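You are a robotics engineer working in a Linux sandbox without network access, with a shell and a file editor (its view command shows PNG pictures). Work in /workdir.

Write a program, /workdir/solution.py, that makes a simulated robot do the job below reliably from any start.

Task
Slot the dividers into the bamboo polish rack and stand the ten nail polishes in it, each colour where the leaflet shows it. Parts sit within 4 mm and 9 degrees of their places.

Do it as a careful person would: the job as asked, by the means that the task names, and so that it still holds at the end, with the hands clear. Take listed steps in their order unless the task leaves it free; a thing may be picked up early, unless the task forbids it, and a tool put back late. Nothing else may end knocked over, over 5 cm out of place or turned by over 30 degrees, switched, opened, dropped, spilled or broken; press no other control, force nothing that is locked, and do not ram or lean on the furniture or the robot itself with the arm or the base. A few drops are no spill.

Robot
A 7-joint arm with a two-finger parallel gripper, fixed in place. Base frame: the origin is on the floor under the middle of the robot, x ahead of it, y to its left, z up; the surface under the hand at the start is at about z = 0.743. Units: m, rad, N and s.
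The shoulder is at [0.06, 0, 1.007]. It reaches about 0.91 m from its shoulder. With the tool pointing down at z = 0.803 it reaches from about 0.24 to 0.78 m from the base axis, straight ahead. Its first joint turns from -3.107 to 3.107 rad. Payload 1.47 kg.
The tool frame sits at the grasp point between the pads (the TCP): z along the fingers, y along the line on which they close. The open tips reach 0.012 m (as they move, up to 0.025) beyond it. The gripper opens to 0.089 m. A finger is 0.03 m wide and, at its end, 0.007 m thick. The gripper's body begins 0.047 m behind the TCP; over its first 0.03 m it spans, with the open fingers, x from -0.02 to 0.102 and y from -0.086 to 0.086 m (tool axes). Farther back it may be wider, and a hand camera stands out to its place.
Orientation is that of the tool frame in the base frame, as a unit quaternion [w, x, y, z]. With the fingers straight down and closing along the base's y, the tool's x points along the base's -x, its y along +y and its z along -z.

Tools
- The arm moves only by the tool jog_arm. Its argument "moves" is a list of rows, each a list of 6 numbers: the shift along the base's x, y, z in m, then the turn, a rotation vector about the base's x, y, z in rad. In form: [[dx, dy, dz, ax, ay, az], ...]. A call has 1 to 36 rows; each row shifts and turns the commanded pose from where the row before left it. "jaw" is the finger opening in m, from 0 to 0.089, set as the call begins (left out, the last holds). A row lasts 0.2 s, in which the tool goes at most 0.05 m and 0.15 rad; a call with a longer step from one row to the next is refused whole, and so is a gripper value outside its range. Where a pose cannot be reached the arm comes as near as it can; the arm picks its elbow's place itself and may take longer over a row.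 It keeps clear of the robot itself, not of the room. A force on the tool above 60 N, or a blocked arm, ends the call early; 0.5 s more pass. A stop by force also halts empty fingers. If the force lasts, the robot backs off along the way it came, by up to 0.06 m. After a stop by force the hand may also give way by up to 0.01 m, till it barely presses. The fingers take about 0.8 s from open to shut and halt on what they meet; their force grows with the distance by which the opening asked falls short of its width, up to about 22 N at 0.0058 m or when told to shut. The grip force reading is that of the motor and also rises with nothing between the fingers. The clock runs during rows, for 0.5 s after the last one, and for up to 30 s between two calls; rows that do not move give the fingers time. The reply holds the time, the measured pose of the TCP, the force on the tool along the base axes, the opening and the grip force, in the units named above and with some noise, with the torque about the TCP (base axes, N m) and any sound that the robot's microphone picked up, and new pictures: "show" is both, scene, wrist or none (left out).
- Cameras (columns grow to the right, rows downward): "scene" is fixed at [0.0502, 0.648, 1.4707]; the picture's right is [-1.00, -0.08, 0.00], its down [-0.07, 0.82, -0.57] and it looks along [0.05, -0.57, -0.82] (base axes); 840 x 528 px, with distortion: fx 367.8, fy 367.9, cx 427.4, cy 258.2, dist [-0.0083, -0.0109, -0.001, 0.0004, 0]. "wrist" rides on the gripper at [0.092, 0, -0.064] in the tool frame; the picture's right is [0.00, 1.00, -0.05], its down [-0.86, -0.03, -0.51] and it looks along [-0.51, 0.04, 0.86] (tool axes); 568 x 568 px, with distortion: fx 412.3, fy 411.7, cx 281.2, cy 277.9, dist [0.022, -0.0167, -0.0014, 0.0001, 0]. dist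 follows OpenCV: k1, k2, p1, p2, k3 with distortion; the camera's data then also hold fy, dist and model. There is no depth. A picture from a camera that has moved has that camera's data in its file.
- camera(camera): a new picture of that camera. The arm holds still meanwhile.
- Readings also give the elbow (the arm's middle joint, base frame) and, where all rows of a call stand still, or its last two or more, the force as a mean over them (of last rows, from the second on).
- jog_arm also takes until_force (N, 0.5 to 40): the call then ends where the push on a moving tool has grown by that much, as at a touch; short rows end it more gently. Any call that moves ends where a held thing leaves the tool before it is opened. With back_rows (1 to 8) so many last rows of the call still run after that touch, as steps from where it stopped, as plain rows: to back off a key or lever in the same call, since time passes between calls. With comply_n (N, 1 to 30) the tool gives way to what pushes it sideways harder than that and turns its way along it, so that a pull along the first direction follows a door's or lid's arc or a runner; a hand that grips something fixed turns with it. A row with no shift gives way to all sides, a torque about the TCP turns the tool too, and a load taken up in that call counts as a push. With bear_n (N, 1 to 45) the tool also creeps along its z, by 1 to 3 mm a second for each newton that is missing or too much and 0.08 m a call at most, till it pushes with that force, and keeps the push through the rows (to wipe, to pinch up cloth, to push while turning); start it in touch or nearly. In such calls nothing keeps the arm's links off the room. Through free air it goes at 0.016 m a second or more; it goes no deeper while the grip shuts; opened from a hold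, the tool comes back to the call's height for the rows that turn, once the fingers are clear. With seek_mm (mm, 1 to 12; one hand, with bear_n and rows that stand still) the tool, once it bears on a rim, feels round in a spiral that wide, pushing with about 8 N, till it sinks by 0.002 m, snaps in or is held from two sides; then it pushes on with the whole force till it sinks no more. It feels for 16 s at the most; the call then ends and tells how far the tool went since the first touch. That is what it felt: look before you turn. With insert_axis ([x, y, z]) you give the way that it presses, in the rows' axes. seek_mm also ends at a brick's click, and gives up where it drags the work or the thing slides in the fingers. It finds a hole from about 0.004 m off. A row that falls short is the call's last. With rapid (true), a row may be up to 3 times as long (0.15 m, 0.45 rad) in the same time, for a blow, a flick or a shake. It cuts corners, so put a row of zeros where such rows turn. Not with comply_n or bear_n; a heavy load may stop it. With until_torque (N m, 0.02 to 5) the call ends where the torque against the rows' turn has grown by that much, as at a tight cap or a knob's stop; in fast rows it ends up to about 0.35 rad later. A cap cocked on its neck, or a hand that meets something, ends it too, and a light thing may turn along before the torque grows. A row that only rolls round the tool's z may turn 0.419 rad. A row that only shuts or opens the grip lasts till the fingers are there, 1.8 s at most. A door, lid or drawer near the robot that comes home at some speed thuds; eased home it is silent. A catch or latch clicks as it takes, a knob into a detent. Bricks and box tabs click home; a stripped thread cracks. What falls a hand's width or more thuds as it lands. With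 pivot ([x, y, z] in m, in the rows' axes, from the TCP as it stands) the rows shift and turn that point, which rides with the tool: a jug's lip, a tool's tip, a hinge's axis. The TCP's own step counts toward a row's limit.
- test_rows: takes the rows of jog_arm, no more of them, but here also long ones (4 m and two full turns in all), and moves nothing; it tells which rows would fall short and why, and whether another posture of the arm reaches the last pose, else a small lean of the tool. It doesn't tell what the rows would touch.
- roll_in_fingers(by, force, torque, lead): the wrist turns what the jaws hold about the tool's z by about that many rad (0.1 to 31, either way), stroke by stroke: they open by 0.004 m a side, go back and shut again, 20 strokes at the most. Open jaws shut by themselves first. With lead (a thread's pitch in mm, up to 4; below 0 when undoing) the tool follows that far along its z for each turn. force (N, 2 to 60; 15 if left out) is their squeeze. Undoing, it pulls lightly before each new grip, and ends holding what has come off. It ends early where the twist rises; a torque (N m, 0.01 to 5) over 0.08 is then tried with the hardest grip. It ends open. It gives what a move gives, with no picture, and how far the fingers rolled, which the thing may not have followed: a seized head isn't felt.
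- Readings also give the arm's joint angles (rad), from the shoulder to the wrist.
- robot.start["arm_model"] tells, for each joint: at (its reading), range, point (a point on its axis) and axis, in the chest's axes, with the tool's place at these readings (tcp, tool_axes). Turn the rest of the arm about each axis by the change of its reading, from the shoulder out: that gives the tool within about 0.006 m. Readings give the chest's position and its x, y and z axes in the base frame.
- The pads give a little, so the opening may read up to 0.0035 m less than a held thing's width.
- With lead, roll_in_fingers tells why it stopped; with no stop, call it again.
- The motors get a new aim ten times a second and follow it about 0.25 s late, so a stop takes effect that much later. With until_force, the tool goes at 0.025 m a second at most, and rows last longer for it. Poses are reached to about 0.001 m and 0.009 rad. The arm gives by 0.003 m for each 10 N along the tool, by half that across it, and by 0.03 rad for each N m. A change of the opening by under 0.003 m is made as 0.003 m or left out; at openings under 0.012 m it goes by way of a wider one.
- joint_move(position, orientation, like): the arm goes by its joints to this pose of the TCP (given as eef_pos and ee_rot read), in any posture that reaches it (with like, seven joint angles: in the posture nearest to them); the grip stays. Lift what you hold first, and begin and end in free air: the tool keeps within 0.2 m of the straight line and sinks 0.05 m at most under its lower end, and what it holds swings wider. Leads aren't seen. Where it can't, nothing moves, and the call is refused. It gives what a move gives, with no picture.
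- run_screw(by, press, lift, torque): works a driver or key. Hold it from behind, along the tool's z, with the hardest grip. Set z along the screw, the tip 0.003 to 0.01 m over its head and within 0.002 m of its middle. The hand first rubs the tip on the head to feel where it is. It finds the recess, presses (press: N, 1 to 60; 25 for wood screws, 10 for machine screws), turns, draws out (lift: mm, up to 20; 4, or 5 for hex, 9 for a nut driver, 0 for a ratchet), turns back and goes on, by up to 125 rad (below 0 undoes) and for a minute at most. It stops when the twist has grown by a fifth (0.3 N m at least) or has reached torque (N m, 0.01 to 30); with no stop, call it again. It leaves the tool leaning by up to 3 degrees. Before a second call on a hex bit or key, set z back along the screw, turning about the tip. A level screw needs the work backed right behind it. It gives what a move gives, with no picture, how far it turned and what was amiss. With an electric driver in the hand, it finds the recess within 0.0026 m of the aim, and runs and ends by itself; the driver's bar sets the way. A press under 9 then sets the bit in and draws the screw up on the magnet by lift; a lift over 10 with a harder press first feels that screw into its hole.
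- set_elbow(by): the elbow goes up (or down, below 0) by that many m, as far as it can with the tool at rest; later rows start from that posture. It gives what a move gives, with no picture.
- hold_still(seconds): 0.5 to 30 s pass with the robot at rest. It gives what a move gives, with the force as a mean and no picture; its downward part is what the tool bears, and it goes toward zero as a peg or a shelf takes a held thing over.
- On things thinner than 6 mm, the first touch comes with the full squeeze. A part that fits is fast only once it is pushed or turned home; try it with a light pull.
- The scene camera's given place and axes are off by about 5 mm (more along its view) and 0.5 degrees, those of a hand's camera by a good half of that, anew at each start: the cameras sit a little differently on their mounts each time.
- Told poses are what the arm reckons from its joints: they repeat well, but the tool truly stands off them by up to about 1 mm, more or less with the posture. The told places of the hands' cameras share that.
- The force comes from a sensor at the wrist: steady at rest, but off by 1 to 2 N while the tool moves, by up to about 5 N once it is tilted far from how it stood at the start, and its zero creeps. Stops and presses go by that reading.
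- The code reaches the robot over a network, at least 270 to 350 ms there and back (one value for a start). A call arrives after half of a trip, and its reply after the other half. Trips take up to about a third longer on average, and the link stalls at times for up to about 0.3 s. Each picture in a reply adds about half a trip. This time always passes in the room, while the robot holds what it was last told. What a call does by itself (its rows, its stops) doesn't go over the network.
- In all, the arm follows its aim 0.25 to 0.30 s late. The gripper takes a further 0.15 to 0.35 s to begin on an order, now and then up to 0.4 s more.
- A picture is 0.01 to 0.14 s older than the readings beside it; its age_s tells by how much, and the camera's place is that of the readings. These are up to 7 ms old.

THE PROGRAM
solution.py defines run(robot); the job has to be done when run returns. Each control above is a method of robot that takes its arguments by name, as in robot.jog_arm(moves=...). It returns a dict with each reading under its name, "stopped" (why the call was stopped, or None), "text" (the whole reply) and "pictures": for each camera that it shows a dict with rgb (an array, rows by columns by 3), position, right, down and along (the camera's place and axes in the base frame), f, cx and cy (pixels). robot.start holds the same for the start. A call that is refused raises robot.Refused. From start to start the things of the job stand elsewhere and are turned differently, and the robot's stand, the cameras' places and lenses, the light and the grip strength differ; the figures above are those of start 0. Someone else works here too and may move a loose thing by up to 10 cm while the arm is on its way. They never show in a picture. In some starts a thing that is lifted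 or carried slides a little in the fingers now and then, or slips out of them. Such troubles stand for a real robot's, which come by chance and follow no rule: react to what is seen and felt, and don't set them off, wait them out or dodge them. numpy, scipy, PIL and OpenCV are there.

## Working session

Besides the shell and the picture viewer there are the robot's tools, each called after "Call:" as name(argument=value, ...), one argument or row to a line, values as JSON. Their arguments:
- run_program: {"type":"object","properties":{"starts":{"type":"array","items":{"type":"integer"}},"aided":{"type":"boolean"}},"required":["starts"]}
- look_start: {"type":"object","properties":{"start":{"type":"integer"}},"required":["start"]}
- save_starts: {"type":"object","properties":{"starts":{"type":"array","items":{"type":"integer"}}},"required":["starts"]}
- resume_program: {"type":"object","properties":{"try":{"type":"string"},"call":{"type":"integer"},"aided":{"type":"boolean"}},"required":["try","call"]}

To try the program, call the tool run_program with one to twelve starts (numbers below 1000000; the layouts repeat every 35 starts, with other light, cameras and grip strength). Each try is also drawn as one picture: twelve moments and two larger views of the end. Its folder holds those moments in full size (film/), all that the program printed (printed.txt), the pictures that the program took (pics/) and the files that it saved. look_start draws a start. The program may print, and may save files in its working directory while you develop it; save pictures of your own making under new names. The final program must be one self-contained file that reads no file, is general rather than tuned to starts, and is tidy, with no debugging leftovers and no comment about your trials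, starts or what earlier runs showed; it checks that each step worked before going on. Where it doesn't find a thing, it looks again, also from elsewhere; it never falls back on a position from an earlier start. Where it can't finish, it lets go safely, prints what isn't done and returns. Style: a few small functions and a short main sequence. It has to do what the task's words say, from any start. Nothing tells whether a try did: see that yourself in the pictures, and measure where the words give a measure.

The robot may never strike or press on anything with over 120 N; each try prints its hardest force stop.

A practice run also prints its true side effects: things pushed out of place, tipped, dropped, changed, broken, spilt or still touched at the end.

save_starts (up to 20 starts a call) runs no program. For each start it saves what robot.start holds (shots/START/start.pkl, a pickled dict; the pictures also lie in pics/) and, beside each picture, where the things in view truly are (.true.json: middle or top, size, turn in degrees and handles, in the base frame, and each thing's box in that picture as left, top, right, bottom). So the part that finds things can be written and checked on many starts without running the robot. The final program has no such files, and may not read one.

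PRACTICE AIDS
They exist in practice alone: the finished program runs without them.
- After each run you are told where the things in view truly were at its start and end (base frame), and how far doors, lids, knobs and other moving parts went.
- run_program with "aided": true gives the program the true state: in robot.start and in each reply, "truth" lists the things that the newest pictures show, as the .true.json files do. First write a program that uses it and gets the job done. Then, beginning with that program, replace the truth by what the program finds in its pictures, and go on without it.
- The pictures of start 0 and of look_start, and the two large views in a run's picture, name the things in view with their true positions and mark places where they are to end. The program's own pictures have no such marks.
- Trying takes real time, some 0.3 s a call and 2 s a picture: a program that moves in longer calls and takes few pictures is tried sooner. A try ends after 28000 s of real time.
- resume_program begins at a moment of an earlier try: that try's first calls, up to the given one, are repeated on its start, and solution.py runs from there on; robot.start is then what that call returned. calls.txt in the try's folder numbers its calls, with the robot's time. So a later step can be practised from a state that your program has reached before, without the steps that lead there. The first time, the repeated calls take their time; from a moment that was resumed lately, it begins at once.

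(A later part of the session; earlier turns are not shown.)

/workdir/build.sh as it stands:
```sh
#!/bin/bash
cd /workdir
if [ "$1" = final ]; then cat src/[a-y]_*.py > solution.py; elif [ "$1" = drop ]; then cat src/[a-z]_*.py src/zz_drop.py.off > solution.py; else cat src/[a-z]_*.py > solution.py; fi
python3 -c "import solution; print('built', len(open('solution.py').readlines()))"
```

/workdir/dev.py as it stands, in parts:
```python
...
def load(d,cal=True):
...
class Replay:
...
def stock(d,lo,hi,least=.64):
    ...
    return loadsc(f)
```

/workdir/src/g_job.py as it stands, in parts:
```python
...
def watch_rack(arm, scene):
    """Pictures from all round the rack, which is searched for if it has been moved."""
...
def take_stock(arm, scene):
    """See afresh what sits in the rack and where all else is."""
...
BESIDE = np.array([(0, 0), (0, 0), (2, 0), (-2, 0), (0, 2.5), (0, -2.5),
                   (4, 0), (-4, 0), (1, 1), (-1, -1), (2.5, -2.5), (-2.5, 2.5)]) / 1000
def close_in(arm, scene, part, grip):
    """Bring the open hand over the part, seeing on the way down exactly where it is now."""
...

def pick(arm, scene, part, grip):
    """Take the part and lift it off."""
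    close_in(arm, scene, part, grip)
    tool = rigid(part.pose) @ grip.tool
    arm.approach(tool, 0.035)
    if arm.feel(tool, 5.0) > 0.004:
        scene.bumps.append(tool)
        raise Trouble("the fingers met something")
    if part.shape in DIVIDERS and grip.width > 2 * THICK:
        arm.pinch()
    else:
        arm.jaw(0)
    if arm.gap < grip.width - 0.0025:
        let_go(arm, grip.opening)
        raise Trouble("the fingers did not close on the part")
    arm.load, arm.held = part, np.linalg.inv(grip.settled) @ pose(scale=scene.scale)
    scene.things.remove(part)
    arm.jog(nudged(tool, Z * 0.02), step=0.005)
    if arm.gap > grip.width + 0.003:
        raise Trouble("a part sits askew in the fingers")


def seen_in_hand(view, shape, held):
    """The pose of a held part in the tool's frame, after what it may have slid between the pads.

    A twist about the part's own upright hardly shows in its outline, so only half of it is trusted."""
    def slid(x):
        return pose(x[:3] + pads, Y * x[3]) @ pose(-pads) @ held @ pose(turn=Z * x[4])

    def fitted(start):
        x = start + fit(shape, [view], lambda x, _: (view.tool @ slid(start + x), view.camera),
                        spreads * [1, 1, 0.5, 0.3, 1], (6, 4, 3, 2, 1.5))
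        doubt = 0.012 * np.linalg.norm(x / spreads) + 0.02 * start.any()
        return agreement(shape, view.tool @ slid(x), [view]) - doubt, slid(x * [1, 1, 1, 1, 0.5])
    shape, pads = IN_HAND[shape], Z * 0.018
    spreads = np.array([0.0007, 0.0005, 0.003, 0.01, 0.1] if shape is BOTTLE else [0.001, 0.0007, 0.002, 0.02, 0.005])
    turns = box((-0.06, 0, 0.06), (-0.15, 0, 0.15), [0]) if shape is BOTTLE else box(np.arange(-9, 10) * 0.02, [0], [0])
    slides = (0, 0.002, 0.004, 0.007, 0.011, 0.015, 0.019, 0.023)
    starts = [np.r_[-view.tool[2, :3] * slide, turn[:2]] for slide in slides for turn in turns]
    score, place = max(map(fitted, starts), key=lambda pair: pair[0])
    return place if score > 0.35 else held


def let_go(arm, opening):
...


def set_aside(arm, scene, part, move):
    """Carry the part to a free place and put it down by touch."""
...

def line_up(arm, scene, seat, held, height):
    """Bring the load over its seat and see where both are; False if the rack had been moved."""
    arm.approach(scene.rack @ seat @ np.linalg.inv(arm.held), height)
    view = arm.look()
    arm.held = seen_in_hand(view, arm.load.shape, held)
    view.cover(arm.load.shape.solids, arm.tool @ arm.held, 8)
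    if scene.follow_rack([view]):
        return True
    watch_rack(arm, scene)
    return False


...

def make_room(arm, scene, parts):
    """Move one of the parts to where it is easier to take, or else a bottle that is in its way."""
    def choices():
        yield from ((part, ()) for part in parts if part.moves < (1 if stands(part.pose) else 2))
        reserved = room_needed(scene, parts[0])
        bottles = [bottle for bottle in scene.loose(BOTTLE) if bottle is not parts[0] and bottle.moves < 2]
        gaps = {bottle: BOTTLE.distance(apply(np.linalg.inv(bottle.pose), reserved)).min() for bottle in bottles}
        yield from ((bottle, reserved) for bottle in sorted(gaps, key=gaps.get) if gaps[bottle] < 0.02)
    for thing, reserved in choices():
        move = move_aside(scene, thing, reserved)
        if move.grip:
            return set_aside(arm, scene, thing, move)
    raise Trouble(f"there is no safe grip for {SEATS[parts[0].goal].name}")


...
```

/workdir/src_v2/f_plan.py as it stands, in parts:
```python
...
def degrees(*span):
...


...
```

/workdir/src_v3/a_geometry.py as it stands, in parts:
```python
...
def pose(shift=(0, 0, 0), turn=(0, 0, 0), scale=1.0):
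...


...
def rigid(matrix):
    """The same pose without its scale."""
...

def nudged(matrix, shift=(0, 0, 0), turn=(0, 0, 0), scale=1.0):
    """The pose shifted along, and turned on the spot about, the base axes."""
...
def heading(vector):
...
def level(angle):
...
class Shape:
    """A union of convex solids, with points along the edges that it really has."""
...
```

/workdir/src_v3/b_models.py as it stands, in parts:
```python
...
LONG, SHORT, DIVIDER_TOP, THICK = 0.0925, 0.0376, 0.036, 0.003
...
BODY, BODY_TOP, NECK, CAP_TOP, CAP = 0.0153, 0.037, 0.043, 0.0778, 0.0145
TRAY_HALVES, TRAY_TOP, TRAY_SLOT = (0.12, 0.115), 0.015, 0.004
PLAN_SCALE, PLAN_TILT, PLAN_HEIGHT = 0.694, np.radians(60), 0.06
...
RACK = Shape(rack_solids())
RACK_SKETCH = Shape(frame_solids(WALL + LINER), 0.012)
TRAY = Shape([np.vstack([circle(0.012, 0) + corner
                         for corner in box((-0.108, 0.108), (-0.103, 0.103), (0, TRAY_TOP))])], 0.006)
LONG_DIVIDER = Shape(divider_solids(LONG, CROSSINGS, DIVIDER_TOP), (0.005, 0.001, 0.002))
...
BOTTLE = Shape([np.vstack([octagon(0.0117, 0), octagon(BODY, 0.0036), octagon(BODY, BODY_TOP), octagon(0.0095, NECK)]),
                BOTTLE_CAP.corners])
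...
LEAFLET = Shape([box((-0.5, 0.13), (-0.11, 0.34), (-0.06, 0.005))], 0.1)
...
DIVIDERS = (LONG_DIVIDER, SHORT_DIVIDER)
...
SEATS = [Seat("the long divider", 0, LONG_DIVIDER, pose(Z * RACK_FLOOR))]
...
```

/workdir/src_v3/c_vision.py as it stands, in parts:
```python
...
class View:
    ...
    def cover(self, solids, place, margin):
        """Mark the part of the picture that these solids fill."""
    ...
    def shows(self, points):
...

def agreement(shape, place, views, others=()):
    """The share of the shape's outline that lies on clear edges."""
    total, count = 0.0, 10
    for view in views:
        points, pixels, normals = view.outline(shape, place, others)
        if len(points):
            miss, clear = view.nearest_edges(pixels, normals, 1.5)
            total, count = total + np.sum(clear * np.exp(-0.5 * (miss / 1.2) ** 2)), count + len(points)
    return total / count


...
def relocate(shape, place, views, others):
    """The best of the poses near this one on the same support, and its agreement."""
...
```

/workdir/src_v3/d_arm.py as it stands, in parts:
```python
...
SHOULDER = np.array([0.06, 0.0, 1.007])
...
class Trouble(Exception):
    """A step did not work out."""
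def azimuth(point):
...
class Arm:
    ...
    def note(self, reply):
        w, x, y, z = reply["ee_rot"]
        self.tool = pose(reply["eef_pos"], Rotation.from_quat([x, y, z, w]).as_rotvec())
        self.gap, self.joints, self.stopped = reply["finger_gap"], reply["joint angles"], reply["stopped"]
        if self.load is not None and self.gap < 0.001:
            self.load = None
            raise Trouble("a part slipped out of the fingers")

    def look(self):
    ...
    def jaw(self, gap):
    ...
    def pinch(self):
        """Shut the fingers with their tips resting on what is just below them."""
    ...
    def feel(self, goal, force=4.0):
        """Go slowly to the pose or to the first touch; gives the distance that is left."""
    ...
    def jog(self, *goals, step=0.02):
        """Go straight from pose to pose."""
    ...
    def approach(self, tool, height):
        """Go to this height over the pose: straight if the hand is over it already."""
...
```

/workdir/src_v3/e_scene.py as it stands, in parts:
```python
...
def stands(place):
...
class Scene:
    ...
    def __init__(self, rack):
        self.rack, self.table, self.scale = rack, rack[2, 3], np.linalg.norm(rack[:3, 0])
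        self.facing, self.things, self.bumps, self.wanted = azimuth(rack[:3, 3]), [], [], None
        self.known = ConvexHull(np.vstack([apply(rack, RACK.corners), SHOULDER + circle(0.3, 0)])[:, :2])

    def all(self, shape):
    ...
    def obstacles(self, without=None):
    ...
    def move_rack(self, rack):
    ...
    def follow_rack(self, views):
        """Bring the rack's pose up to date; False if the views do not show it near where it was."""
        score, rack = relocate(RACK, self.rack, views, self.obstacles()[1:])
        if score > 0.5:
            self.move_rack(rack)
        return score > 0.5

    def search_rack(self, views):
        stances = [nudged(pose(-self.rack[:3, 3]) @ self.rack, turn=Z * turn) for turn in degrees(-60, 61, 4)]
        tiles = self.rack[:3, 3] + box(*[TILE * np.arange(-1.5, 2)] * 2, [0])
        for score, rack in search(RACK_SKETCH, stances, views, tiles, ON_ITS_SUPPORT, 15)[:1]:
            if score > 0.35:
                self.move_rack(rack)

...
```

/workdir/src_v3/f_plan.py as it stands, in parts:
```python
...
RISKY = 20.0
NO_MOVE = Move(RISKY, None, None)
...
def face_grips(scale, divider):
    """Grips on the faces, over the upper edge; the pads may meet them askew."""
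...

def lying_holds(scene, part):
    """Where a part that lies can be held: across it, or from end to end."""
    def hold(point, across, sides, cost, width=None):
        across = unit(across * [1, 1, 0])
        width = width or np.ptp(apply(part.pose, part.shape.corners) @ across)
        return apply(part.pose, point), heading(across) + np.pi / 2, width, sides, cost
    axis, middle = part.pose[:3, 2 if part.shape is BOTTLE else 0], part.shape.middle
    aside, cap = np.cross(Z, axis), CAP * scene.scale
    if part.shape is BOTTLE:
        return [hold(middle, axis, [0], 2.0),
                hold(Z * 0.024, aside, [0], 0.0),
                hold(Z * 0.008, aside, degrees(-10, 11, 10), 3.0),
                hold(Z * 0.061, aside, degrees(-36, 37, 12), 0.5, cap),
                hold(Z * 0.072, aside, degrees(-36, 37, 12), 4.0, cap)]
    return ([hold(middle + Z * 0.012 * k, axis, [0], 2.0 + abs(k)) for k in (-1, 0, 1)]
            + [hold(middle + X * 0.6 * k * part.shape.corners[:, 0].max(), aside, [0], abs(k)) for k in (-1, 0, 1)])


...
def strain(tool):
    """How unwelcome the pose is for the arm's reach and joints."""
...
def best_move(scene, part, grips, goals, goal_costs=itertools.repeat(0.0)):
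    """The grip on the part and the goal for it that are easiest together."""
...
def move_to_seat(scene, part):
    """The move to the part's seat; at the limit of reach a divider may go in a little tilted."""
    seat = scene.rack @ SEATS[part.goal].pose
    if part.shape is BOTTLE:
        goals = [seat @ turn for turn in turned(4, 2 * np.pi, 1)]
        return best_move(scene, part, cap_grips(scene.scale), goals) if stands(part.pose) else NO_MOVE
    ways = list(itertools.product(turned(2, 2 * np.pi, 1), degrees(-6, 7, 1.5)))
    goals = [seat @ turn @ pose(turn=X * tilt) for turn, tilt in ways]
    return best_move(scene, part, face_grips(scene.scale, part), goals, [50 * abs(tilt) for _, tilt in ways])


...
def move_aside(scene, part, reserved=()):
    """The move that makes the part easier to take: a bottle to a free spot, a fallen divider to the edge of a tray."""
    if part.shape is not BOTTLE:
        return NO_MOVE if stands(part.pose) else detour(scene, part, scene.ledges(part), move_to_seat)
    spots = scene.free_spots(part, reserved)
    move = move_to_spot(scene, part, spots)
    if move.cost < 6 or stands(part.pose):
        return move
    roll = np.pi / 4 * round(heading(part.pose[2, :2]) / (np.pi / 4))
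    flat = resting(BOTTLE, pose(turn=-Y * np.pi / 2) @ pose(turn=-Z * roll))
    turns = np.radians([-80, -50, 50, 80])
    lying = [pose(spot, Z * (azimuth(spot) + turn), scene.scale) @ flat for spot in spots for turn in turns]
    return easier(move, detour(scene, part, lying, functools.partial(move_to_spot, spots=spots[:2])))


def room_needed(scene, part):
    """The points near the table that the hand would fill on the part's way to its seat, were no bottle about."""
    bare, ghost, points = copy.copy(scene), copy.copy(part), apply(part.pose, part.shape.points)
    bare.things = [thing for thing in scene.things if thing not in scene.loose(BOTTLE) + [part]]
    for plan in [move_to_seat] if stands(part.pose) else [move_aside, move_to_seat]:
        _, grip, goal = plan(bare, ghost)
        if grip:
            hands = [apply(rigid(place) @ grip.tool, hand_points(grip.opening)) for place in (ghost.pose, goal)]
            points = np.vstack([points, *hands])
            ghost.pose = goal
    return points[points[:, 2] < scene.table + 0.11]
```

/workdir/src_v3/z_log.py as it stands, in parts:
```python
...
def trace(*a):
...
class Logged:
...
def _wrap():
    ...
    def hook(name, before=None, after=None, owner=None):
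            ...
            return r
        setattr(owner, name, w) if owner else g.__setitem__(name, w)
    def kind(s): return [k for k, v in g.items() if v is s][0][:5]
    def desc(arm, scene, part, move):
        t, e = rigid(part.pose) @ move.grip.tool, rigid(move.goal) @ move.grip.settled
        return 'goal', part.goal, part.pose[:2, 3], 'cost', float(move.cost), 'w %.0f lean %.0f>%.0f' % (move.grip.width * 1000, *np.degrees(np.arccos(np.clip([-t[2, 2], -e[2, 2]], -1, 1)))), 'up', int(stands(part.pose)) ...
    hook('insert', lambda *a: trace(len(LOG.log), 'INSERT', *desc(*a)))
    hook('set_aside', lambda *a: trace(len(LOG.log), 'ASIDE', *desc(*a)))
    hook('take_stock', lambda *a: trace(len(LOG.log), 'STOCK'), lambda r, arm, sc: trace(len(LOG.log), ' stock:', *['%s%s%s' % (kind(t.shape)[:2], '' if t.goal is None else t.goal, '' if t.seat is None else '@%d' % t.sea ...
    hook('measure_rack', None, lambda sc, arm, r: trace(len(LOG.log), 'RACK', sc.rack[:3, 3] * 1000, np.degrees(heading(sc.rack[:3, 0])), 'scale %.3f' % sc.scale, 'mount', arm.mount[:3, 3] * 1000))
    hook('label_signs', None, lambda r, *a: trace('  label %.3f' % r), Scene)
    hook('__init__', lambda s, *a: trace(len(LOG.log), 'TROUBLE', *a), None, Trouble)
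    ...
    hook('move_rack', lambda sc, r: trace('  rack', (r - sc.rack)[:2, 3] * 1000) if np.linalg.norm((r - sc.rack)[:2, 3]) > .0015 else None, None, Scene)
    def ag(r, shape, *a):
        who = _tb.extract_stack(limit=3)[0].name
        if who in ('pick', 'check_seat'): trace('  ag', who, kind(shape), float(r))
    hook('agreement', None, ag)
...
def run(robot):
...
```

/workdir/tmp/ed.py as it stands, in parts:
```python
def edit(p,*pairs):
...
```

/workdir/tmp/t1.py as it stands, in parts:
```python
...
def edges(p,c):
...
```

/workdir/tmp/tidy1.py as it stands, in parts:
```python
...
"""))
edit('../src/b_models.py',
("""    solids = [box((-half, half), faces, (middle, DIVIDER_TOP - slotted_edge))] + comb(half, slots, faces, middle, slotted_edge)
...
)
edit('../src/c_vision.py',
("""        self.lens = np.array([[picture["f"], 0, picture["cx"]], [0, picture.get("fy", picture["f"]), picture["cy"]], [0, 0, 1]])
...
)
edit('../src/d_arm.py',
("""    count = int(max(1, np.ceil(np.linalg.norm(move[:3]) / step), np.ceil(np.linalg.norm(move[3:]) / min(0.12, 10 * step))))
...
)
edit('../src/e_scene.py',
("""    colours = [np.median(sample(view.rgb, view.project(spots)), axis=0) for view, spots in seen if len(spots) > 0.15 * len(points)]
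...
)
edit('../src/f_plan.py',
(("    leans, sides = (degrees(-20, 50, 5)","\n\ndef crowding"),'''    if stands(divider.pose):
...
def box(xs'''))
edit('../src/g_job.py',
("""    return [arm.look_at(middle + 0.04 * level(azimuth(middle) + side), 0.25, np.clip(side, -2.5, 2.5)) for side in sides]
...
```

```bash
cd /workdir && rm -rf src_v4 && cp -r src src_v4 && cd tmp && cat > fix2.py <<'E'
from ed import edit
edit('../src/b_models.py',
("""TRAY = Shape(""","""RACK_ENDS = Shape(RACK_SKETCH.solids, (1, 0.002, 1))
TRAY = Shape("""),
("""TRAY_HALVES, TRAY_TOP, TRAY_SLOT = (0.12, 0.115), 0.015, 0.004""","""TRAY_HALVES, TRAY_TOP, TRAY_SLOT, SLOT_PLAY = (0.12, 0.115), 0.015, 0.004, 0.11"""))
edit('../src/c_vision.py',
('''def agreement(shape, place, views, others=()):
    """The share of the shape's outline that lies on clear edges."""
    total, count = 0.0, 10
''','''def agreement(shape, place, views, others=(), unseen=0.0):
    """The share of the shape's outline that lies on clear edges; it tends to `unseen` where little of it shows."""
    total, count = 10 * unseen, 10
'''))
edit('../src/d_arm.py',
('''        if self.load is not None and self.gap < 0.001:''','''        self.weight = -reply["ft_force"][2]
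        if self.load is not None and self.gap < 0.001:'''))
edit('../src/e_scene.py',
(("        score, rack = relocate(RACK, self.rack, views, self.obstacles()[1:])","    def search_rack"),
'''        others = self.obstacles()[1:]
        score, rack = relocate(RACK, self.rack, views, others)
        if score < 0.5 or agreement(RACK_ENDS, rack, views, others, unseen=0.7) < 0.45:
            return False
        self.move_rack(rack)
        return True

'''),
('''        self.facing, self.things, self.bumps, self.wanted = azimuth(rack[:3, 3]), [], [], None
''','''        self.facing, self.things, self.bumps, self.wanted, self.tray_drawn = azimuth(rack[:3, 3]), [], [], None, False
'''))
edit('../src/f_plan.py',
('''def lying_holds(''','''def wedges(divider, grip):
    """Whether the grip would twist the divider in its slot, so that the tray came up with it."""
    return abs(divider.pose[2, 1]) < 2 * SLOT_PLAY and abs((rigid(divider.pose) @ grip.tool)[2, 1]) > SLOT_PLAY


def lying_holds('''),
('''    return best_move(scene, part, face_grips(scene.scale, part), goals, [50 * abs(tilt) for _, tilt in ways])
''','''    grips = [grip for grip in face_grips(scene.scale, part) if not wedges(part, grip)]
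    return best_move(scene, part, grips, goals, [50 * abs(tilt) for _, tilt in ways])


def move_nearer(scene, divider):
    """The one short pull on a divider that stands too far off to be lifted straight out of its tray."""
    grips = [grip._replace(settled=grip.tool) for grip in face_grips(scene.scale, divider)
             if strain(rigid(divider.pose) @ grip.tool) < RISKY]
    if scene.tray_drawn or not all(wedges(divider, grip) for grip in grips):
        return NO_MOVE
    face = level(heading(divider.pose[:3, 1]))
    pull = 0.03 * face * np.sign(face @ (SHOULDER - divider.pose[:3, 3]))
    return best_move(scene, divider, grips, [pose(pull) @ divider.pose])
'''),
('''    """The move that makes the part easier to take: a bottle to a free spot, a fallen divider to the edge of a tray."""
    if part.shape is not BOTTLE:
        return NO_MOVE if stands(part.pose) else''','''    """The move that makes the part easier to take: a bottle to a free spot, a fallen divider to the edge of a tray."""
    if part.shape is not BOTTLE:
        return move_nearer(scene, part) if stands(part.pose) else'''),
("""[move_to_seat] if stands(part.pose) else [move_aside""","""[move_to_seat] if move_to_seat(bare, ghost).grip else [move_aside"""),
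)
edit('../src/g_job.py',
(("def pick(arm","def seen_in_hand"),'''def take_hold(arm, scene, part, grip):
    """Shut the fingers on the part; gives what the empty hand weighed."""
    close_in(arm, scene, part, grip)
    tool = rigid(part.pose) @ grip.tool
    arm.approach(tool, 0.035)
    empty = arm.weight
    if arm.feel(tool, 5.0) > 0.004:
        scene.bumps.append(tool)
        raise Trouble("the fingers met something")
    if part.shape in DIVIDERS and grip.width > 2 * THICK:
        arm.pinch()
    else:
        arm.jaw(0)
    if arm.gap < grip.width - 0.0025:
        let_go(arm, grip.opening)
        raise Trouble("the fingers did not close on the part")
    return empty


def pick(arm, scene, part, grip):
    """Take the part and lift it off."""
    empty = take_hold(arm, scene, part, grip)
    tool = rigid(part.pose) @ grip.tool
    arm.load, arm.held = part, np.linalg.inv(grip.settled) @ pose(scale=scene.scale)
    scene.things.remove(part)
    arm.jog(nudged(tool, Z * 0.02), step=0.005)
    if arm.weight > empty + 2.4:
        scene.bumps.append(tool)
        raise Trouble("a part does not come free")
    if arm.gap > grip.width + 0.003:
        raise Trouble("a part sits askew in the fingers")


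'''),
(("def line_up(arm","def make_room"),'''def draw_nearer(arm, scene, divider, move):
    """Slide a tray toward the robot by the divider that stands in it."""
    take_hold(arm, scene, divider, move.grip)
    arm.feel(nudged(arm.tool, (move.goal - divider.pose)[:3, 3]), 15.0)
    scene.tray_drawn = True
    let_go(arm, move.grip.opening)
    take_stock(arm, scene)


def line_up(arm, scene, seat, held, height):
    """Bring the load over its seat and see where both are, from all round if the rack seems to have been moved."""
    arm.approach(scene.rack @ seat @ np.linalg.inv(arm.held), height)
    for _ in range(2):
        view = arm.look()
        arm.held = seen_in_hand(view, arm.load.shape, held)
        view.cover(arm.load.shape.solids, arm.tool @ arm.held, 8)
        if scene.follow_rack([view]):
            return
        watch_rack(arm, scene)
        arm.approach(scene.rack @ seat @ np.linalg.inv(arm.held), height)


def insert(arm, scene, part, move):
    """Carry the part to its seat and ease it in, trying a little beside it where it meets an edge."""
    seat, clear = np.linalg.inv(scene.rack) @ move.goal, DIVIDER_TOP * scene.scale + 0.012
    pick(arm, scene, part, move.grip)
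    held = arm.held
    line_up(arm, scene, seat, held, 0.13)
    for x, y in BESIDE:
        line_up(arm, scene, seat, held, clear)
        tool = scene.rack @ seat @ pose((x, y, 0)) @ np.linalg.inv(arm.held)
        arm.jog(nudged(tool, Z * (clear - 0.003)))
        if arm.feel(nudged(tool, -Z * 0.002)) < 0.016:
            let_go(arm, move.grip.opening)
            part.pose, part.seat = scene.rack @ seat, part.goal
            scene.things.append(part)
            return
    raise Trouble(f"{SEATS[part.goal].name} does not go in")


'''),
('''            return set_aside(arm, scene, thing, move)
''','''            carry_out = draw_nearer if thing.shape in DIVIDERS and stands(thing.pose) else set_aside
            return carry_out(arm, scene, thing, move)
'''))
edit('../src/z_log.py',
("""    hook('take_stock',""","""    hook('draw_nearer', lambda *a: trace(len(LOG.log), 'ASIDE', 'draw', *desc(*a)))
    hook('take_stock',"""),
("('pick', 'check_seat')","('close_in', 'check_seat', 'follow_rack')"))
E
python3 fix2.py && cd .. && ./build.sh && awk 'length>120{print FILENAME, FNR": "length}' src/[a-y]*.py; cat > tmp/u8.py <<'E'
exec(open('/workdir/dev.py').read())
for d,lo,hi in (('runs/017_start253',33,117),):
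    sc=stock(d,lo,hi); p=sc.all(LONG_DIVIDER)[0]
    def desc(m):
        if not m.grip: return None
        t=rigid(p.pose)@m.grip.tool; return round(m.cost,2),'side %.1f lean %.0f'%(np.degrees(np.arcsin(t[2,1])),np.degrees(np.arccos(-t[2,2]))),(m.goal-p.pose)[:3,3]
    print(desc(move_to_seat(sc,p))); m=move_aside(sc,p); print(desc(m)); print(len(room_needed(sc,p)))
    sh=m.goal@np.linalg.inv(p.pose)
    for t in sc.things:
        if t.pose[1,3]<-.36 and t.shape is not LEAFLET: t.pose=sh@t.pose
    print(desc(move_to_seat(sc,p)))
E
python3 tmp/u8.py
```

```text
built 1437
None
(np.float64(7.12), 'side -10.5 lean 32', array([-0.029,  0.008,  0.   ]))
1975
(np.float64(5.72), 'side -4.5 lean 25', array([-0.022,  0.273,  0.006]))
```

Call:
run_program(
  starts=[323,358,393,428,463,498,341,347],
  aided=true,
)

```text
start 323: the program crashed; ended at 78 s after 45 calls; force stops 0; side effects: none; picture: runs/021_start323/film.png
truly, at the start (base frame, m): bamboo polish rack middle [0.644, -0.229, 0.757], turned -87.0 degrees; long divider middle [0.695, -0.51, 0.762], turned 74.0 degrees; short divider middle [0.63, 0.086, 0.762], turned 100.0 degrees; short divider middle [0.68, 0.096, 0.762], turned 100.0 degrees; short divider middle [0.65, -0.025, 0.762], turned 100.0 degrees; short divider middle [0.7, -0.015, 0.762], turned 100.0 degrees; black nail polish middle [0.581, 0.041, 0.795], turned 168.0 degrees; pink nail polish middle [0.509, -0.543, 0.795], turned -21.0 degrees; purple nail polish middle [0.589, -0.592, 0.795], turned -27.0 degrees; red nail polish middle [0.527, -0.086, 0.795], turned 77.0 degrees; green nail polish middle [0.483, 0.005, 0.795], turned -120.0 degrees; teal nail polish middle [0.562, -0.416, 0.795], turned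 -100.0 degrees; yellow nail polish middle [0.533, -0.488, 0.795], turned 124.0 degrees; blue nail polish middle [0.582, -0.052, 0.795], turned -56.0 degrees; orange nail polish middle [0.493, 0.065, 0.795], turned 135.0 degrees; white nail polish middle [0.745, -0.461, 0.795], turned -126.0 degrees
truly, at the end (base frame, m): bamboo polish rack middle [0.644, -0.229, 0.757], turned -87.0 degrees; long divider middle [0.695, -0.51, 0.762], turned 74.0 degrees; short divider middle [0.63, 0.086, 0.762], turned 100.0 degrees; short divider middle [0.68, 0.096, 0.762], turned 100.0 degrees; short divider middle [0.65, -0.025, 0.762], turned 100.0 degrees; short divider middle [0.7, -0.015, 0.762], turned 100.0 degrees; black nail polish middle [0.581, 0.041, 0.795], turned 168.0 degrees; pink nail polish middle [0.509, -0.543, 0.795], turned -21.0 degrees; purple nail polish middle [0.589, -0.592, 0.795], turned -27.0 degrees; red nail polish middle [0.527, -0.086, 0.795], turned 77.0 degrees; green nail polish middle [0.483, 0.005, 0.795], turned -120.0 degrees; teal nail polish middle [0.562, -0.416, 0.795], turned -100.0 degrees; yellow nail polish middle [0.533, -0.488, 0.795], turned 124.0 degrees; blue nail polish middle [0.582, -0.052, 0.795], turned -56.0 degrees; orange nail polish middle [0.493, 0.065, 0.795], turned 135.0 degrees; white nail polish middle [0.745, -0.461, 0.795], turned -126.0 degrees
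Traceback (most recent call last):
  File "solution.py", line 1433, in run
    _run(LOG)
    ~~~~^^^^^
  File "solution.py", line 1345, in run
    done = assemble(arm, scene)
  File "solution.py", line 1333, in assemble
    take_stock(arm, scene)
    ~~~~~~~~~~^^^^^^^^^^^^
  File "solution.py", line 1393, in w
    r = f(*a, **k)
  File "solution.py", line 1138, in take_stock
    views = watch_rack(arm, scene)
  File "solution.py", line 1129, in watch_rack
    if scene.follow_rack(views):
       ~~~~~~~~~~~~~~~~~^^^^^^^
  File "solution.py", line 706, in follow_rack
    if score < 0.5 or agreement(RACK_ENDS, rack, views, others, unseen=0.7) < 0.45:
                      ~~~~~~~~~^^^^^^^^^^^^^^^^^^^^^^^^^^^^^^^^^^^^^^^^^^^^
  File "solution.py", line 1394, in w
    if after: after(r, *a, **k)
              ~~~~~^^^^^^^^^^^^
TypeError: _wrap.<locals>.ag() got an unexpected keyword argument 'unseen'

start 358: the program crashed; ended at 85 s after 48 calls; force stops 0; side effects: none; picture: runs/021_start358/film.png
truly, at the start (base frame, m): bamboo polish rack middle [0.644, -0.229, 0.757], turned -87.0 degrees; long divider middle [0.695, -0.51, 0.762], turned 74.0 degrees; short divider middle [0.63, 0.086, 0.762], turned 100.0 degrees; short divider middle [0.68, 0.096, 0.762], turned 100.0 degrees; short divider middle [0.65, -0.025, 0.762], turned 100.0 degrees; short divider middle [0.7, -0.015, 0.762], turned 100.0 degrees; black nail polish middle [0.581, 0.041, 0.795], turned 168.0 degrees; pink nail polish middle [0.509, -0.543, 0.795], turned -21.0 degrees; purple nail polish middle [0.589, -0.592, 0.795], turned -27.0 degrees; red nail polish middle [0.527, -0.086, 0.795], turned 77.0 degrees; green nail polish middle [0.483, 0.005, 0.795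], turned -120.0 degrees; teal nail polish middle [0.562, -0.416, 0.795], turned -100.0 degrees; yellow nail polish middle [0.533, -0.488, 0.795], turned 124.0 degrees; blue nail polish middle [0.582, -0.052, 0.795], turned -56.0 degrees; orange nail polish middle [0.493, 0.065, 0.795], turned 135.0 degrees; white nail polish middle [0.745, -0.461, 0.795], turned -126.0 degrees
truly, at the end (base frame, m): bamboo polish rack middle [0.644, -0.229, 0.757], turned -87.0 degrees; long divider middle [0.695, -0.51, 0.762], turned 74.0 degrees; short divider middle [0.63, 0.086, 0.762], turned 100.0 degrees; short divider middle [0.68, 0.096, 0.762], turned 100.0 degrees; short divider middle [0.65, -0.025, 0.762], turned 100.0 degrees; short divider middle [0.7, -0.015, 0.762], turned 100.0 degrees; black nail polish middle [0.581, 0.041, 0.795], turned 168.0 degrees; pink nail polish middle [0.509, -0.543, 0.795], turned -21.0 degrees; purple nail polish middle [0.589, -0.592, 0.795], turned -27.0 degrees; red nail polish middle [0.527, -0.086, 0.795], turned 77.0 degrees; green nail polish middle [0.483, 0.005, 0.795], turned -120.0 degrees; teal nail polish middle [0.562, -0.416, 0.795], turned -100.0 degrees; yellow nail polish middle [0.533, -0.488, 0.795], turned 124.0 degrees; blue nail polish middle [0.582, -0.052, 0.795], turned -56.0 degrees; orange nail polish middle [0.493, 0.065, 0.795], turned 135.0 degrees; white nail polish middle [0.745, -0.461, 0.795], turned -126.0 degrees
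Traceback (most recent call last):
  File "solution.py", line 1433, in run
    _run(LOG)
    ~~~~^^^^^
  File "solution.py", line 1345, in run
    done = assemble(arm, scene)
  File "solution.py", line 1333, in assemble
    take_stock(arm, scene)
    ~~~~~~~~~~^^^^^^^^^^^^
  File "solution.py", line 1393, in w
    r = f(*a, **k)
  File "solution.py", line 1138, in take_stock
    views = watch_rack(arm, scene)
  File "solution.py", line 1129, in watch_rack
    if scene.follow_rack(views):
       ~~~~~~~~~~~~~~~~~^^^^^^^
  File "solution.py", line 706, in follow_rack
    if score < 0.5 or agreement(RACK_ENDS, rack, views, others, unseen=0.7) < 0.45:
                      ~~~~~~~~~^^^^^^^^^^^^^^^^^^^^^^^^^^^^^^^^^^^^^^^^^^^^
  File "solution.py", line 1394, in w
    if after: after(r, *a, **k)
              ~~~~~^^^^^^^^^^^^
TypeError: _wrap.<locals>.ag() got an unexpected keyword argument 'unseen'

start 393: the program crashed; ended at 85 s after 48 calls; force stops 0; side effects: none; picture: runs/021_start393/film.png
truly, at the start (base frame, m): bamboo polish rack middle [0.644, -0.229, 0.757], turned -87.0 degrees; long divider middle [0.695, -0.51, 0.762], turned 74.0 degrees; short divider middle [0.63, 0.086, 0.762], turned 100.0 degrees; short divider middle [0.68, 0.096, 0.762], turned 100.0 degrees; short divider middle [0.65, -0.025, 0.762], turned 100.0 degrees; short divider middle [0.7, -0.015, 0.762], turned 100.0 degrees; black nail polish middle [0.581, 0.041, 0.795], turned 168.0 degrees; pink nail polish middle [0.509, -0.543, 0.795], turned -21.0 degrees; purple nail polish middle [0.589, -0.592, 0.795], turned -27.0 degrees; red nail polish middle [0.527, -0.086, 0.795], turned 77.0 degrees; green nail polish middle [0.483, 0.005, 0.795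], turned -120.0 degrees; teal nail polish middle [0.562, -0.416, 0.795], turned -100.0 degrees; yellow nail polish middle [0.533, -0.488, 0.795], turned 124.0 degrees; blue nail polish middle [0.582, -0.052, 0.795], turned -56.0 degrees; orange nail polish middle [0.493, 0.065, 0.795], turned 135.0 degrees; white nail polish middle [0.745, -0.461, 0.795], turned -126.0 degrees
truly, at the end (base frame, m): bamboo polish rack middle [0.644, -0.229, 0.757], turned -87.0 degrees; long divider middle [0.695, -0.51, 0.762], turned 74.0 degrees; short divider middle [0.63, 0.086, 0.762], turned 100.0 degrees; short divider middle [0.68, 0.096, 0.762], turned 100.0 degrees; short divider middle [0.65, -0.025, 0.762], turned 100.0 degrees; short divider middle [0.7, -0.015, 0.762], turned 100.0 degrees; black nail polish middle [0.581, 0.041, 0.795], turned 168.0 degrees; pink nail polish middle [0.509, -0.543, 0.795], turned -21.0 degrees; purple nail polish middle [0.589, -0.592, 0.795], turned -27.0 degrees; red nail polish middle [0.527, -0.086, 0.795], turned 77.0 degrees; green nail polish middle [0.483, 0.005, 0.795], turned -120.0 degrees; teal nail polish middle [0.562, -0.416, 0.795], turned -100.0 degrees; yellow nail polish middle [0.533, -0.488, 0.795], turned 124.0 degrees; blue nail polish middle [0.582, -0.052, 0.795], turned -56.0 degrees; orange nail polish middle [0.493, 0.065, 0.795], turned 135.0 degrees; white nail polish middle [0.745, -0.461, 0.795], turned -126.0 degrees
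Traceback (most recent call last):
  File "solution.py", line 1433, in run
    _run(LOG)
    ~~~~^^^^^
  File "solution.py", line 1345, in run
    done = assemble(arm, scene)
  File "solution.py", line 1333, in assemble
    take_stock(arm, scene)
    ~~~~~~~~~~^^^^^^^^^^^^
  File "solution.py", line 1393, in w
    r = f(*a, **k)
  File "solution.py", line 1138, in take_stock
    views = watch_rack(arm, scene)
  File "solution.py", line 1129, in watch_rack
    if scene.follow_rack(views):
       ~~~~~~~~~~~~~~~~~^^^^^^^
  File "solution.py", line 706, in follow_rack
    if score < 0.5 or agreement(RACK_ENDS, rack, views, others, unseen=0.7) < 0.45:
                      ~~~~~~~~~^^^^^^^^^^^^^^^^^^^^^^^^^^^^^^^^^^^^^^^^^^^^
  File "solution.py", line 1394, in w
    if after: after(r, *a, **k)
              ~~~~~^^^^^^^^^^^^
TypeError: _wrap.<locals>.ag() got an unexpected keyword argument 'unseen'

start 428: the program crashed; ended at 77 s after 45 calls; force stops 0; side effects: none; picture: runs/021_start428/film.png
truly, at the start (base frame, m): bamboo polish rack middle [0.644, -0.229, 0.757], turned -87.0 degrees; long divider middle [0.695, -0.51, 0.762], turned 74.0 degrees; short divider middle [0.63, 0.086, 0.762], turned 100.0 degrees; short divider middle [0.68, 0.096, 0.762], turned 100.0 degrees; short divider middle [0.65, -0.025, 0.762], turned 100.0 degrees; short divider middle [0.7, -0.015, 0.762], turned 100.0 degrees; black nail polish middle [0.581, 0.041, 0.795], turned 168.0 degrees; pink nail polish middle [0.509, -0.543, 0.795], turned -21.0 degrees; purple nail polish middle [0.589, -0.592, 0.795], turned -27.0 degrees; red nail polish middle [0.527, -0.086, 0.795], turned 77.0 degrees; green nail polish middle [0.483, 0.005, 0.795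], turned -120.0 degrees; teal nail polish middle [0.562, -0.416, 0.795], turned -100.0 degrees; yellow nail polish middle [0.533, -0.488, 0.795], turned 124.0 degrees; blue nail polish middle [0.582, -0.052, 0.795], turned -56.0 degrees; orange nail polish middle [0.493, 0.065, 0.795], turned 135.0 degrees; white nail polish middle [0.745, -0.461, 0.795], turned -126.0 degrees
truly, at the end (base frame, m): bamboo polish rack middle [0.644, -0.229, 0.757], turned -87.0 degrees; long divider middle [0.695, -0.51, 0.762], turned 74.0 degrees; short divider middle [0.63, 0.086, 0.762], turned 100.0 degrees; short divider middle [0.68, 0.096, 0.762], turned 100.0 degrees; short divider middle [0.65, -0.025, 0.762], turned 100.0 degrees; short divider middle [0.7, -0.015, 0.762], turned 100.0 degrees; black nail polish middle [0.581, 0.041, 0.795], turned 168.0 degrees; pink nail polish middle [0.509, -0.543, 0.795], turned -21.0 degrees; purple nail polish middle [0.589, -0.592, 0.795], turned -27.0 degrees; red nail polish middle [0.527, -0.086, 0.795], turned 77.0 degrees; green nail polish middle [0.483, 0.005, 0.795], turned -120.0 degrees; teal nail polish middle [0.562, -0.416, 0.795], turned -100.0 degrees; yellow nail polish middle [0.533, -0.488, 0.795], turned 124.0 degrees; blue nail polish middle [0.582, -0.052, 0.795], turned -56.0 degrees; orange nail polish middle [0.493, 0.065, 0.795], turned 135.0 degrees; white nail polish middle [0.745, -0.461, 0.795], turned -126.0 degrees
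Traceback (most recent call last):
  File "solution.py", line 1433, in run
    _run(LOG)
    ~~~~^^^^^
  File "solution.py", line 1345, in run
    done = assemble(arm, scene)
  File "solution.py", line 1333, in assemble
    take_stock(arm, scene)
    ~~~~~~~~~~^^^^^^^^^^^^
  File "solution.py", line 1393, in w
    r = f(*a, **k)
  File "solution.py", line 1138, in take_stock
    views = watch_rack(arm, scene)
  File "solution.py", line 1129, in watch_rack
    if scene.follow_rack(views):
       ~~~~~~~~~~~~~~~~~^^^^^^^
  File "solution.py", line 706, in follow_rack
    if score < 0.5 or agreement(RACK_ENDS, rack, views, others, unseen=0.7) < 0.45:
                      ~~~~~~~~~^^^^^^^^^^^^^^^^^^^^^^^^^^^^^^^^^^^^^^^^^^^^
  File "solution.py", line 1394, in w
    if after: after(r, *a, **k)
              ~~~~~^^^^^^^^^^^^
TypeError: _wrap.<locals>.ag() got an unexpected keyword argument 'unseen'

start 463: the program crashed; ended at 74 s after 45 calls; force stops 0; side effects: none; picture: runs/021_start463/film.png
truly, at the start (base frame, m): bamboo polish rack middle [0.644, -0.229, 0.757], turned -87.0 degrees; long divider middle [0.695, -0.51, 0.762], turned 74.0 degrees; short divider middle [0.63, 0.086, 0.762], turned 100.0 degrees; short divider middle [0.68, 0.096, 0.762], turned 100.0 degrees; short divider middle [0.65, -0.025, 0.762], turned 100.0 degrees; short divider middle [0.7, -0.015, 0.762], turned 100.0 degrees; black nail polish middle [0.581, 0.041, 0.795], turned 168.0 degrees; pink nail polish middle [0.509, -0.543, 0.795], turned -21.0 degrees; purple nail polish middle [0.589, -0.592, 0.795], turned -27.0 degrees; red nail polish middle [0.527, -0.086, 0.795], turned 77.0 degrees; green nail polish middle [0.483, 0.005, 0.795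], turned -120.0 degrees; teal nail polish middle [0.562, -0.416, 0.795], turned -100.0 degrees; yellow nail polish middle [0.533, -0.488, 0.795], turned 124.0 degrees; blue nail polish middle [0.582, -0.052, 0.795], turned -56.0 degrees; orange nail polish middle [0.493, 0.065, 0.795], turned 135.0 degrees; white nail polish middle [0.745, -0.461, 0.795], turned -126.0 degrees
truly, at the end (base frame, m): bamboo polish rack middle [0.644, -0.229, 0.757], turned -87.0 degrees; long divider middle [0.695, -0.51, 0.762], turned 74.0 degrees; short divider middle [0.63, 0.086, 0.762], turned 100.0 degrees; short divider middle [0.68, 0.096, 0.762], turned 100.0 degrees; short divider middle [0.65, -0.025, 0.762], turned 100.0 degrees; short divider middle [0.7, -0.015, 0.762], turned 100.0 degrees; black nail polish middle [0.581, 0.041, 0.795], turned 168.0 degrees; pink nail polish middle [0.509, -0.543, 0.795], turned -21.0 degrees; purple nail polish middle [0.589, -0.592, 0.795], turned -27.0 degrees; red nail polish middle [0.527, -0.086, 0.795], turned 77.0 degrees; green nail polish middle [0.483, 0.005, 0.795], turned -120.0 degrees; teal nail polish middle [0.562, -0.416, 0.795], turned -100.0 degrees; yellow nail polish middle [0.533, -0.488, 0.795], turned 124.0 degrees; blue nail polish middle [0.582, -0.052, 0.795], turned -56.0 degrees; orange nail polish middle [0.493, 0.065, 0.795], turned 135.0 degrees; white nail polish middle [0.745, -0.461, 0.795], turned -126.0 degrees
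Traceback (most recent call last):
  File "solution.py", line 1433, in run
    _run(LOG)
    ~~~~^^^^^
  File "solution.py", line 1345, in run
    done = assemble(arm, scene)
  File "solution.py", line 1333, in assemble
    take_stock(arm, scene)
    ~~~~~~~~~~^^^^^^^^^^^^
  File "solution.py", line 1393, in w
    r = f(*a, **k)
  File "solution.py", line 1138, in take_stock
    views = watch_rack(arm, scene)
  File "solution.py", line 1129, in watch_rack
    if scene.follow_rack(views):
       ~~~~~~~~~~~~~~~~~^^^^^^^
  File "solution.py", line 706, in follow_rack
    if score < 0.5 or agreement(RACK_ENDS, rack, views, others, unseen=0.7) < 0.45:
                      ~~~~~~~~~^^^^^^^^^^^^^^^^^^^^^^^^^^^^^^^^^^^^^^^^^^^^
  File "solution.py", line 1394, in w
    if after: after(r, *a, **k)
              ~~~~~^^^^^^^^^^^^
TypeError: _wrap.<locals>.ag() got an unexpected keyword argument 'unseen'

start 498: the program crashed; ended at 80 s after 48 calls; force stops 0; side effects: none; picture: runs/021_start498/film.png
truly, at the start (base frame, m): bamboo polish rack middle [0.644, -0.23, 0.757], turned -87.0 degrees; long divider middle [0.695, -0.51, 0.762], turned 74.0 degrees; short divider middle [0.63, 0.086, 0.762], turned 100.0 degrees; short divider middle [0.68, 0.095, 0.762], turned 100.0 degrees; short divider middle [0.65, -0.025, 0.762], turned 100.0 degrees; short divider middle [0.7, -0.016, 0.762], turned 100.0 degrees; black nail polish middle [0.581, 0.041, 0.795], turned 168.0 degrees; pink nail polish middle [0.509, -0.543, 0.795], turned -21.0 degrees; purple nail polish middle [0.589, -0.592, 0.795], turned -27.0 degrees; red nail polish middle [0.527, -0.086, 0.795], turned 77.0 degrees; green nail polish middle [0.483, 0.005, 0.795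], turned -120.0 degrees; teal nail polish middle [0.562, -0.416, 0.795], turned -100.0 degrees; yellow nail polish middle [0.533, -0.489, 0.795], turned 124.0 degrees; blue nail polish middle [0.582, -0.052, 0.795], turned -56.0 degrees; orange nail polish middle [0.493, 0.064, 0.795], turned 135.0 degrees; white nail polish middle [0.744, -0.461, 0.795], turned -126.0 degrees
truly, at the end (base frame, m): bamboo polish rack middle [0.644, -0.23, 0.757], turned -87.0 degrees; long divider middle [0.695, -0.51, 0.762], turned 74.0 degrees; short divider middle [0.63, 0.086, 0.762], turned 100.0 degrees; short divider middle [0.68, 0.095, 0.762], turned 100.0 degrees; short divider middle [0.65, -0.025, 0.762], turned 100.0 degrees; short divider middle [0.7, -0.016, 0.762], turned 100.0 degrees; black nail polish middle [0.581, 0.041, 0.795], turned 168.0 degrees; pink nail polish middle [0.509, -0.543, 0.795], turned -21.0 degrees; purple nail polish middle [0.589, -0.592, 0.795], turned -27.0 degrees; red nail polish middle [0.527, -0.086, 0.795], turned 77.0 degrees; green nail polish middle [0.483, 0.005, 0.795], turned -120.0 degrees; teal nail polish middle [0.562, -0.416, 0.795], turned -100.0 degrees; yellow nail polish middle [0.533, -0.489, 0.795], turned 124.0 degrees; blue nail polish middle [0.582, -0.052, 0.795], turned -56.0 degrees; orange nail polish middle [0.493, 0.064, 0.795], turned 135.0 degrees; white nail polish middle [0.744, -0.461, 0.795], turned -126.0 degrees
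Traceback (most recent call last):
  File "solution.py", line 1433, in run
    _run(LOG)
    ~~~~^^^^^
  File "solution.py", line 1345, in run
    done = assemble(arm, scene)
  File "solution.py", line 1333, in assemble
    take_stock(arm, scene)
    ~~~~~~~~~~^^^^^^^^^^^^
  File "solution.py", line 1393, in w
    r = f(*a, **k)
  File "solution.py", line 1138, in take_stock
    views = watch_rack(arm, scene)
  File "solution.py", line 1129, in watch_rack
    if scene.follow_rack(views):
       ~~~~~~~~~~~~~~~~~^^^^^^^
  File "solution.py", line 706, in follow_rack
    if score < 0.5 or agreement(RACK_ENDS, rack, views, others, unseen=0.7) < 0.45:
                      ~~~~~~~~~^^^^^^^^^^^^^^^^^^^^^^^^^^^^^^^^^^^^^^^^^^^^
  File "solution.py", line 1394, in w
    if after: after(r, *a, **k)
              ~~~~~^^^^^^^^^^^^
TypeError: _wrap.<locals>.ag() got an unexpected keyword argument 'unseen'

start 341: the program crashed; ended at 72 s after 45 calls; force stops 0; side effects: none; picture: runs/021_start341/film.png
truly, at the start (base frame, m): bamboo polish rack middle [0.545, 0.315, 0.754], turned 19.0 degrees; long divider middle [0.78, 0.194, 0.759], turned 118.0 degrees; short divider middle [0.384, 0.594, 0.759], turned 134.0 degrees; short divider middle [0.422, 0.631, 0.759], turned 134.0 degrees; short divider middle [0.464, 0.51, 0.759], turned 134.0 degrees; short divider middle [0.502, 0.547, 0.759], turned 134.0 degrees; pink nail polish middle [0.634, -0.034, 0.777], turned -175.0 degrees; black nail polish middle [0.648, 0.102, 0.793], turned 111.0 degrees; teal nail polish middle [0.38, 0.474, 0.793], turned -24.0 degrees; red nail polish middle [0.28, 0.518, 0.793], turned 66.0 degrees; orange nail polish middle [0.604, 0.033, 0.777],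 turned -99.0 degrees; yellow nail polish middle [0.317, 0.437, 0.793], turned 51.0 degrees; purple nail polish middle [0.38, 0.372, 0.793], turned -27.0 degrees; blue nail polish middle [0.592, 0.091, 0.777], turned 126.0 degrees; green nail polish middle [0.395, 0.537, 0.793], turned 153.0 degrees; white nail polish middle [0.638, 0.195, 0.793], turned 140.0 degrees
truly, at the end (base frame, m): bamboo polish rack middle [0.545, 0.315, 0.754], turned 19.0 degrees; long divider middle [0.78, 0.194, 0.759], turned 118.0 degrees; short divider middle [0.384, 0.594, 0.759], turned 134.0 degrees; short divider middle [0.422, 0.631, 0.759], turned 134.0 degrees; short divider middle [0.464, 0.51, 0.759], turned 134.0 degrees; short divider middle [0.502, 0.547, 0.759], turned 134.0 degrees; black nail polish middle [0.648, 0.102, 0.793], turned 111.0 degrees; teal nail polish middle [0.38, 0.474, 0.793], turned -24.0 degrees; red nail polish middle [0.28, 0.518, 0.793], turned 66.0 degrees; yellow nail polish middle [0.317, 0.437, 0.793], turned 51.0 degrees; purple nail polish middle [0.38, 0.372, 0.793], turned -27.0 degrees; blue nail polish middle [0.592, 0.091, 0.777], turned 126.0 degrees; green nail polish middle [0.395, 0.537, 0.793], turned 153.0 degrees; white nail polish middle [0.638, 0.195, 0.793], turned 140.0 degrees; first polish tray middle [0.387, 0.517, 0.744], turned -46.0 degrees; second polish tray middle [0.719, 0.161, 0.744], turned -62.0 degrees
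Traceback (most recent call last):
  File "solution.py", line 1433, in run
    _run(LOG)
    ~~~~^^^^^
  File "solution.py", line 1345, in run
    done = assemble(arm, scene)
  File "solution.py", line 1333, in assemble
    take_stock(arm, scene)
    ~~~~~~~~~~^^^^^^^^^^^^
  File "solution.py", line 1393, in w
    r = f(*a, **k)
  File "solution.py", line 1138, in take_stock
    views = watch_rack(arm, scene)
  File "solution.py", line 1129, in watch_rack
    if scene.follow_rack(views):
       ~~~~~~~~~~~~~~~~~^^^^^^^
  File "solution.py", line 706, in follow_rack
    if score < 0.5 or agreement(RACK_ENDS, rack, views, others, unseen=0.7) < 0.45:
                      ~~~~~~~~~^^^^^^^^^^^^^^^^^^^^^^^^^^^^^^^^^^^^^^^^^^^^
  File "solution.py", line 1394, in w
    if after: after(r, *a, **k)
              ~~~~~^^^^^^^^^^^^
TypeError: _wrap.<locals>.ag() got an unexpected keyword argument 'unseen'

start 347: the program crashed; ended at 75 s after 45 calls; force stops 0; side effects: none; picture: runs/021_start347/film.png
truly, at the start (base frame, m): bamboo polish rack middle [0.619, 0.326, 0.75], turned -140.0 degrees; long divider middle [0.81, 0.193, 0.756], turned 126.0 degrees; short divider middle [0.411, 0.576, 0.756], turned 133.0 degrees; short divider middle [0.45, 0.613, 0.756], turned 133.0 degrees; short divider middle [0.492, 0.491, 0.756], turned 133.0 degrees; short divider middle [0.531, 0.527, 0.756], turned 133.0 degrees; black nail polish middle [0.647, 0.117, 0.79], turned -32.0 degrees; pink nail polish middle [0.328, 0.434, 0.79], turned -169.0 degrees; purple nail polish middle [0.427, 0.363, 0.79], turned 82.0 degrees; red nail polish middle [0.293, 0.494, 0.79], turned -35.0 degrees; green nail polish middle [0.6, 0.184, 0.79], turned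 104.0 degrees; teal nail polish middle [0.467, 0.467, 0.79], turned 98.0 degrees; yellow nail polish middle [0.38, 0.454, 0.79], turned 55.0 degrees; blue nail polish middle [0.626, -0.026, 0.752], turned 126.0 degrees; orange nail polish middle [0.728, 0.016, 0.79], turned 32.0 degrees; white nail polish middle [0.689, 0.141, 0.79], turned -113.0 degrees
truly, at the end (base frame, m): bamboo polish rack middle [0.619, 0.326, 0.75], turned -140.0 degrees; long divider middle [0.81, 0.193, 0.756], turned 126.0 degrees; short divider middle [0.411, 0.576, 0.756], turned 133.0 degrees; short divider middle [0.45, 0.613, 0.756], turned 133.0 degrees; short divider middle [0.492, 0.491, 0.756], turned 133.0 degrees; short divider middle [0.531, 0.527, 0.756], turned 133.0 degrees; black nail polish middle [0.647, 0.117, 0.79], turned -32.0 degrees; pink nail polish middle [0.328, 0.434, 0.79], turned -169.0 degrees; purple nail polish middle [0.427, 0.363, 0.79], turned 82.0 degrees; red nail polish middle [0.293, 0.494, 0.79], turned -35.0 degrees; green nail polish middle [0.6, 0.184, 0.79], turned 104.0 degrees; teal nail polish middle [0.467, 0.467, 0.79], turned 98.0 degrees; yellow nail polish middle [0.38, 0.454, 0.79], turned 55.0 degrees; blue nail polish middle [0.626, -0.026, 0.752], turned 126.0 degrees; orange nail polish middle [0.728, 0.016, 0.79], turned 32.0 degrees; white nail polish middle [0.689, 0.141, 0.79], turned -113.0 degrees
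Traceback (most recent call last):
  File "solution.py", line 1433, in run
    _run(LOG)
    ~~~~^^^^^
  File "solution.py", line 1345, in run
    done = assemble(arm, scene)
  File "solution.py", line 1333, in assemble
    take_stock(arm, scene)
    ~~~~~~~~~~^^^^^^^^^^^^
  File "solution.py", line 1393, in w
    r = f(*a, **k)
  File "solution.py", line 1138, in take_stock
    views = watch_rack(arm, scene)
  File "solution.py", line 1129, in watch_rack
    if scene.follow_rack(views):
       ~~~~~~~~~~~~~~~~~^^^^^^^
  File "solution.py", line 706, in follow_rack
    if score < 0.5 or agreement(RACK_ENDS, rack, views, others, unseen=0.7) < 0.45:
                      ~~~~~~~~~^^^^^^^^^^^^^^^^^^^^^^^^^^^^^^^^^^^^^^^^^^^^
  File "solution.py", line 1394, in w
    if after: after(r, *a, **k)
              ~~~~~^^^^^^^^^^^^
TypeError: _wrap.<locals>.ag() got an unexpected keyword argument 'unseen'
```

```bash
cd /workdir && sed -i 's/def ag(r, shape, \*a):/def ag(r, shape, *a, **k):/' src/z_log.py && ./build.sh && cat > tmp/replay2.py <<'E'
exec(open('/workdir/dev.py').read())
cv2.setNumThreads(1)
ECHO=True
exec(open('/workdir/src/z_log.py').read())
r=Replay(sys.argv[1]); run(r); print(sys.argv[1],r.k,len(r.L))
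E
(python3 tmp/replay2.py runs/017_start249 > tmp/r1.txt 2>&1 &) ; python3 tmp/replay2.py runs/017_start242 > tmp/r2.txt 2>&1; sleep 90; tail -n 3 tmp/r1.txt tmp/r2.txt; grep -h "ag follow" tmp/r1.txt tmp/r2.txt | awk '{print $4}' | sort -n | head -8 | tr '\n' ' '
```

```text
built 1437
==> tmp/r1.txt <==
        [114, 103,  80],
        [114, 103,  80],
        [116, 104,  81]]], shape=(568, 568, 3), dtype=uint8)}}}
==> tmp/r2.txt <==
The dividers and the polishes sit in the rack as the leaflet shows.
cpu 122.05
runs/017_start242 498 498
0.66 0.7 0.7 0.71 0.72 0.72 0.73 0.74 
```

```bash
cd /workdir && sleep 60; pgrep -f replay2; tail -n 3 tmp/r1.txt | cut -c1-200; grep -h "ag follow" tmp/r1.txt tmp/r2.txt | awk '{print $4}' | sort -n | head -8 | tr '\n' ' '
```

```text
The dividers and the polishes sit in the rack as the leaflet shows.
cpu 222.6
runs/017_start249 713 713
0.66 0.7 0.7 0.7 0.71 0.72 0.72 0.73 
```

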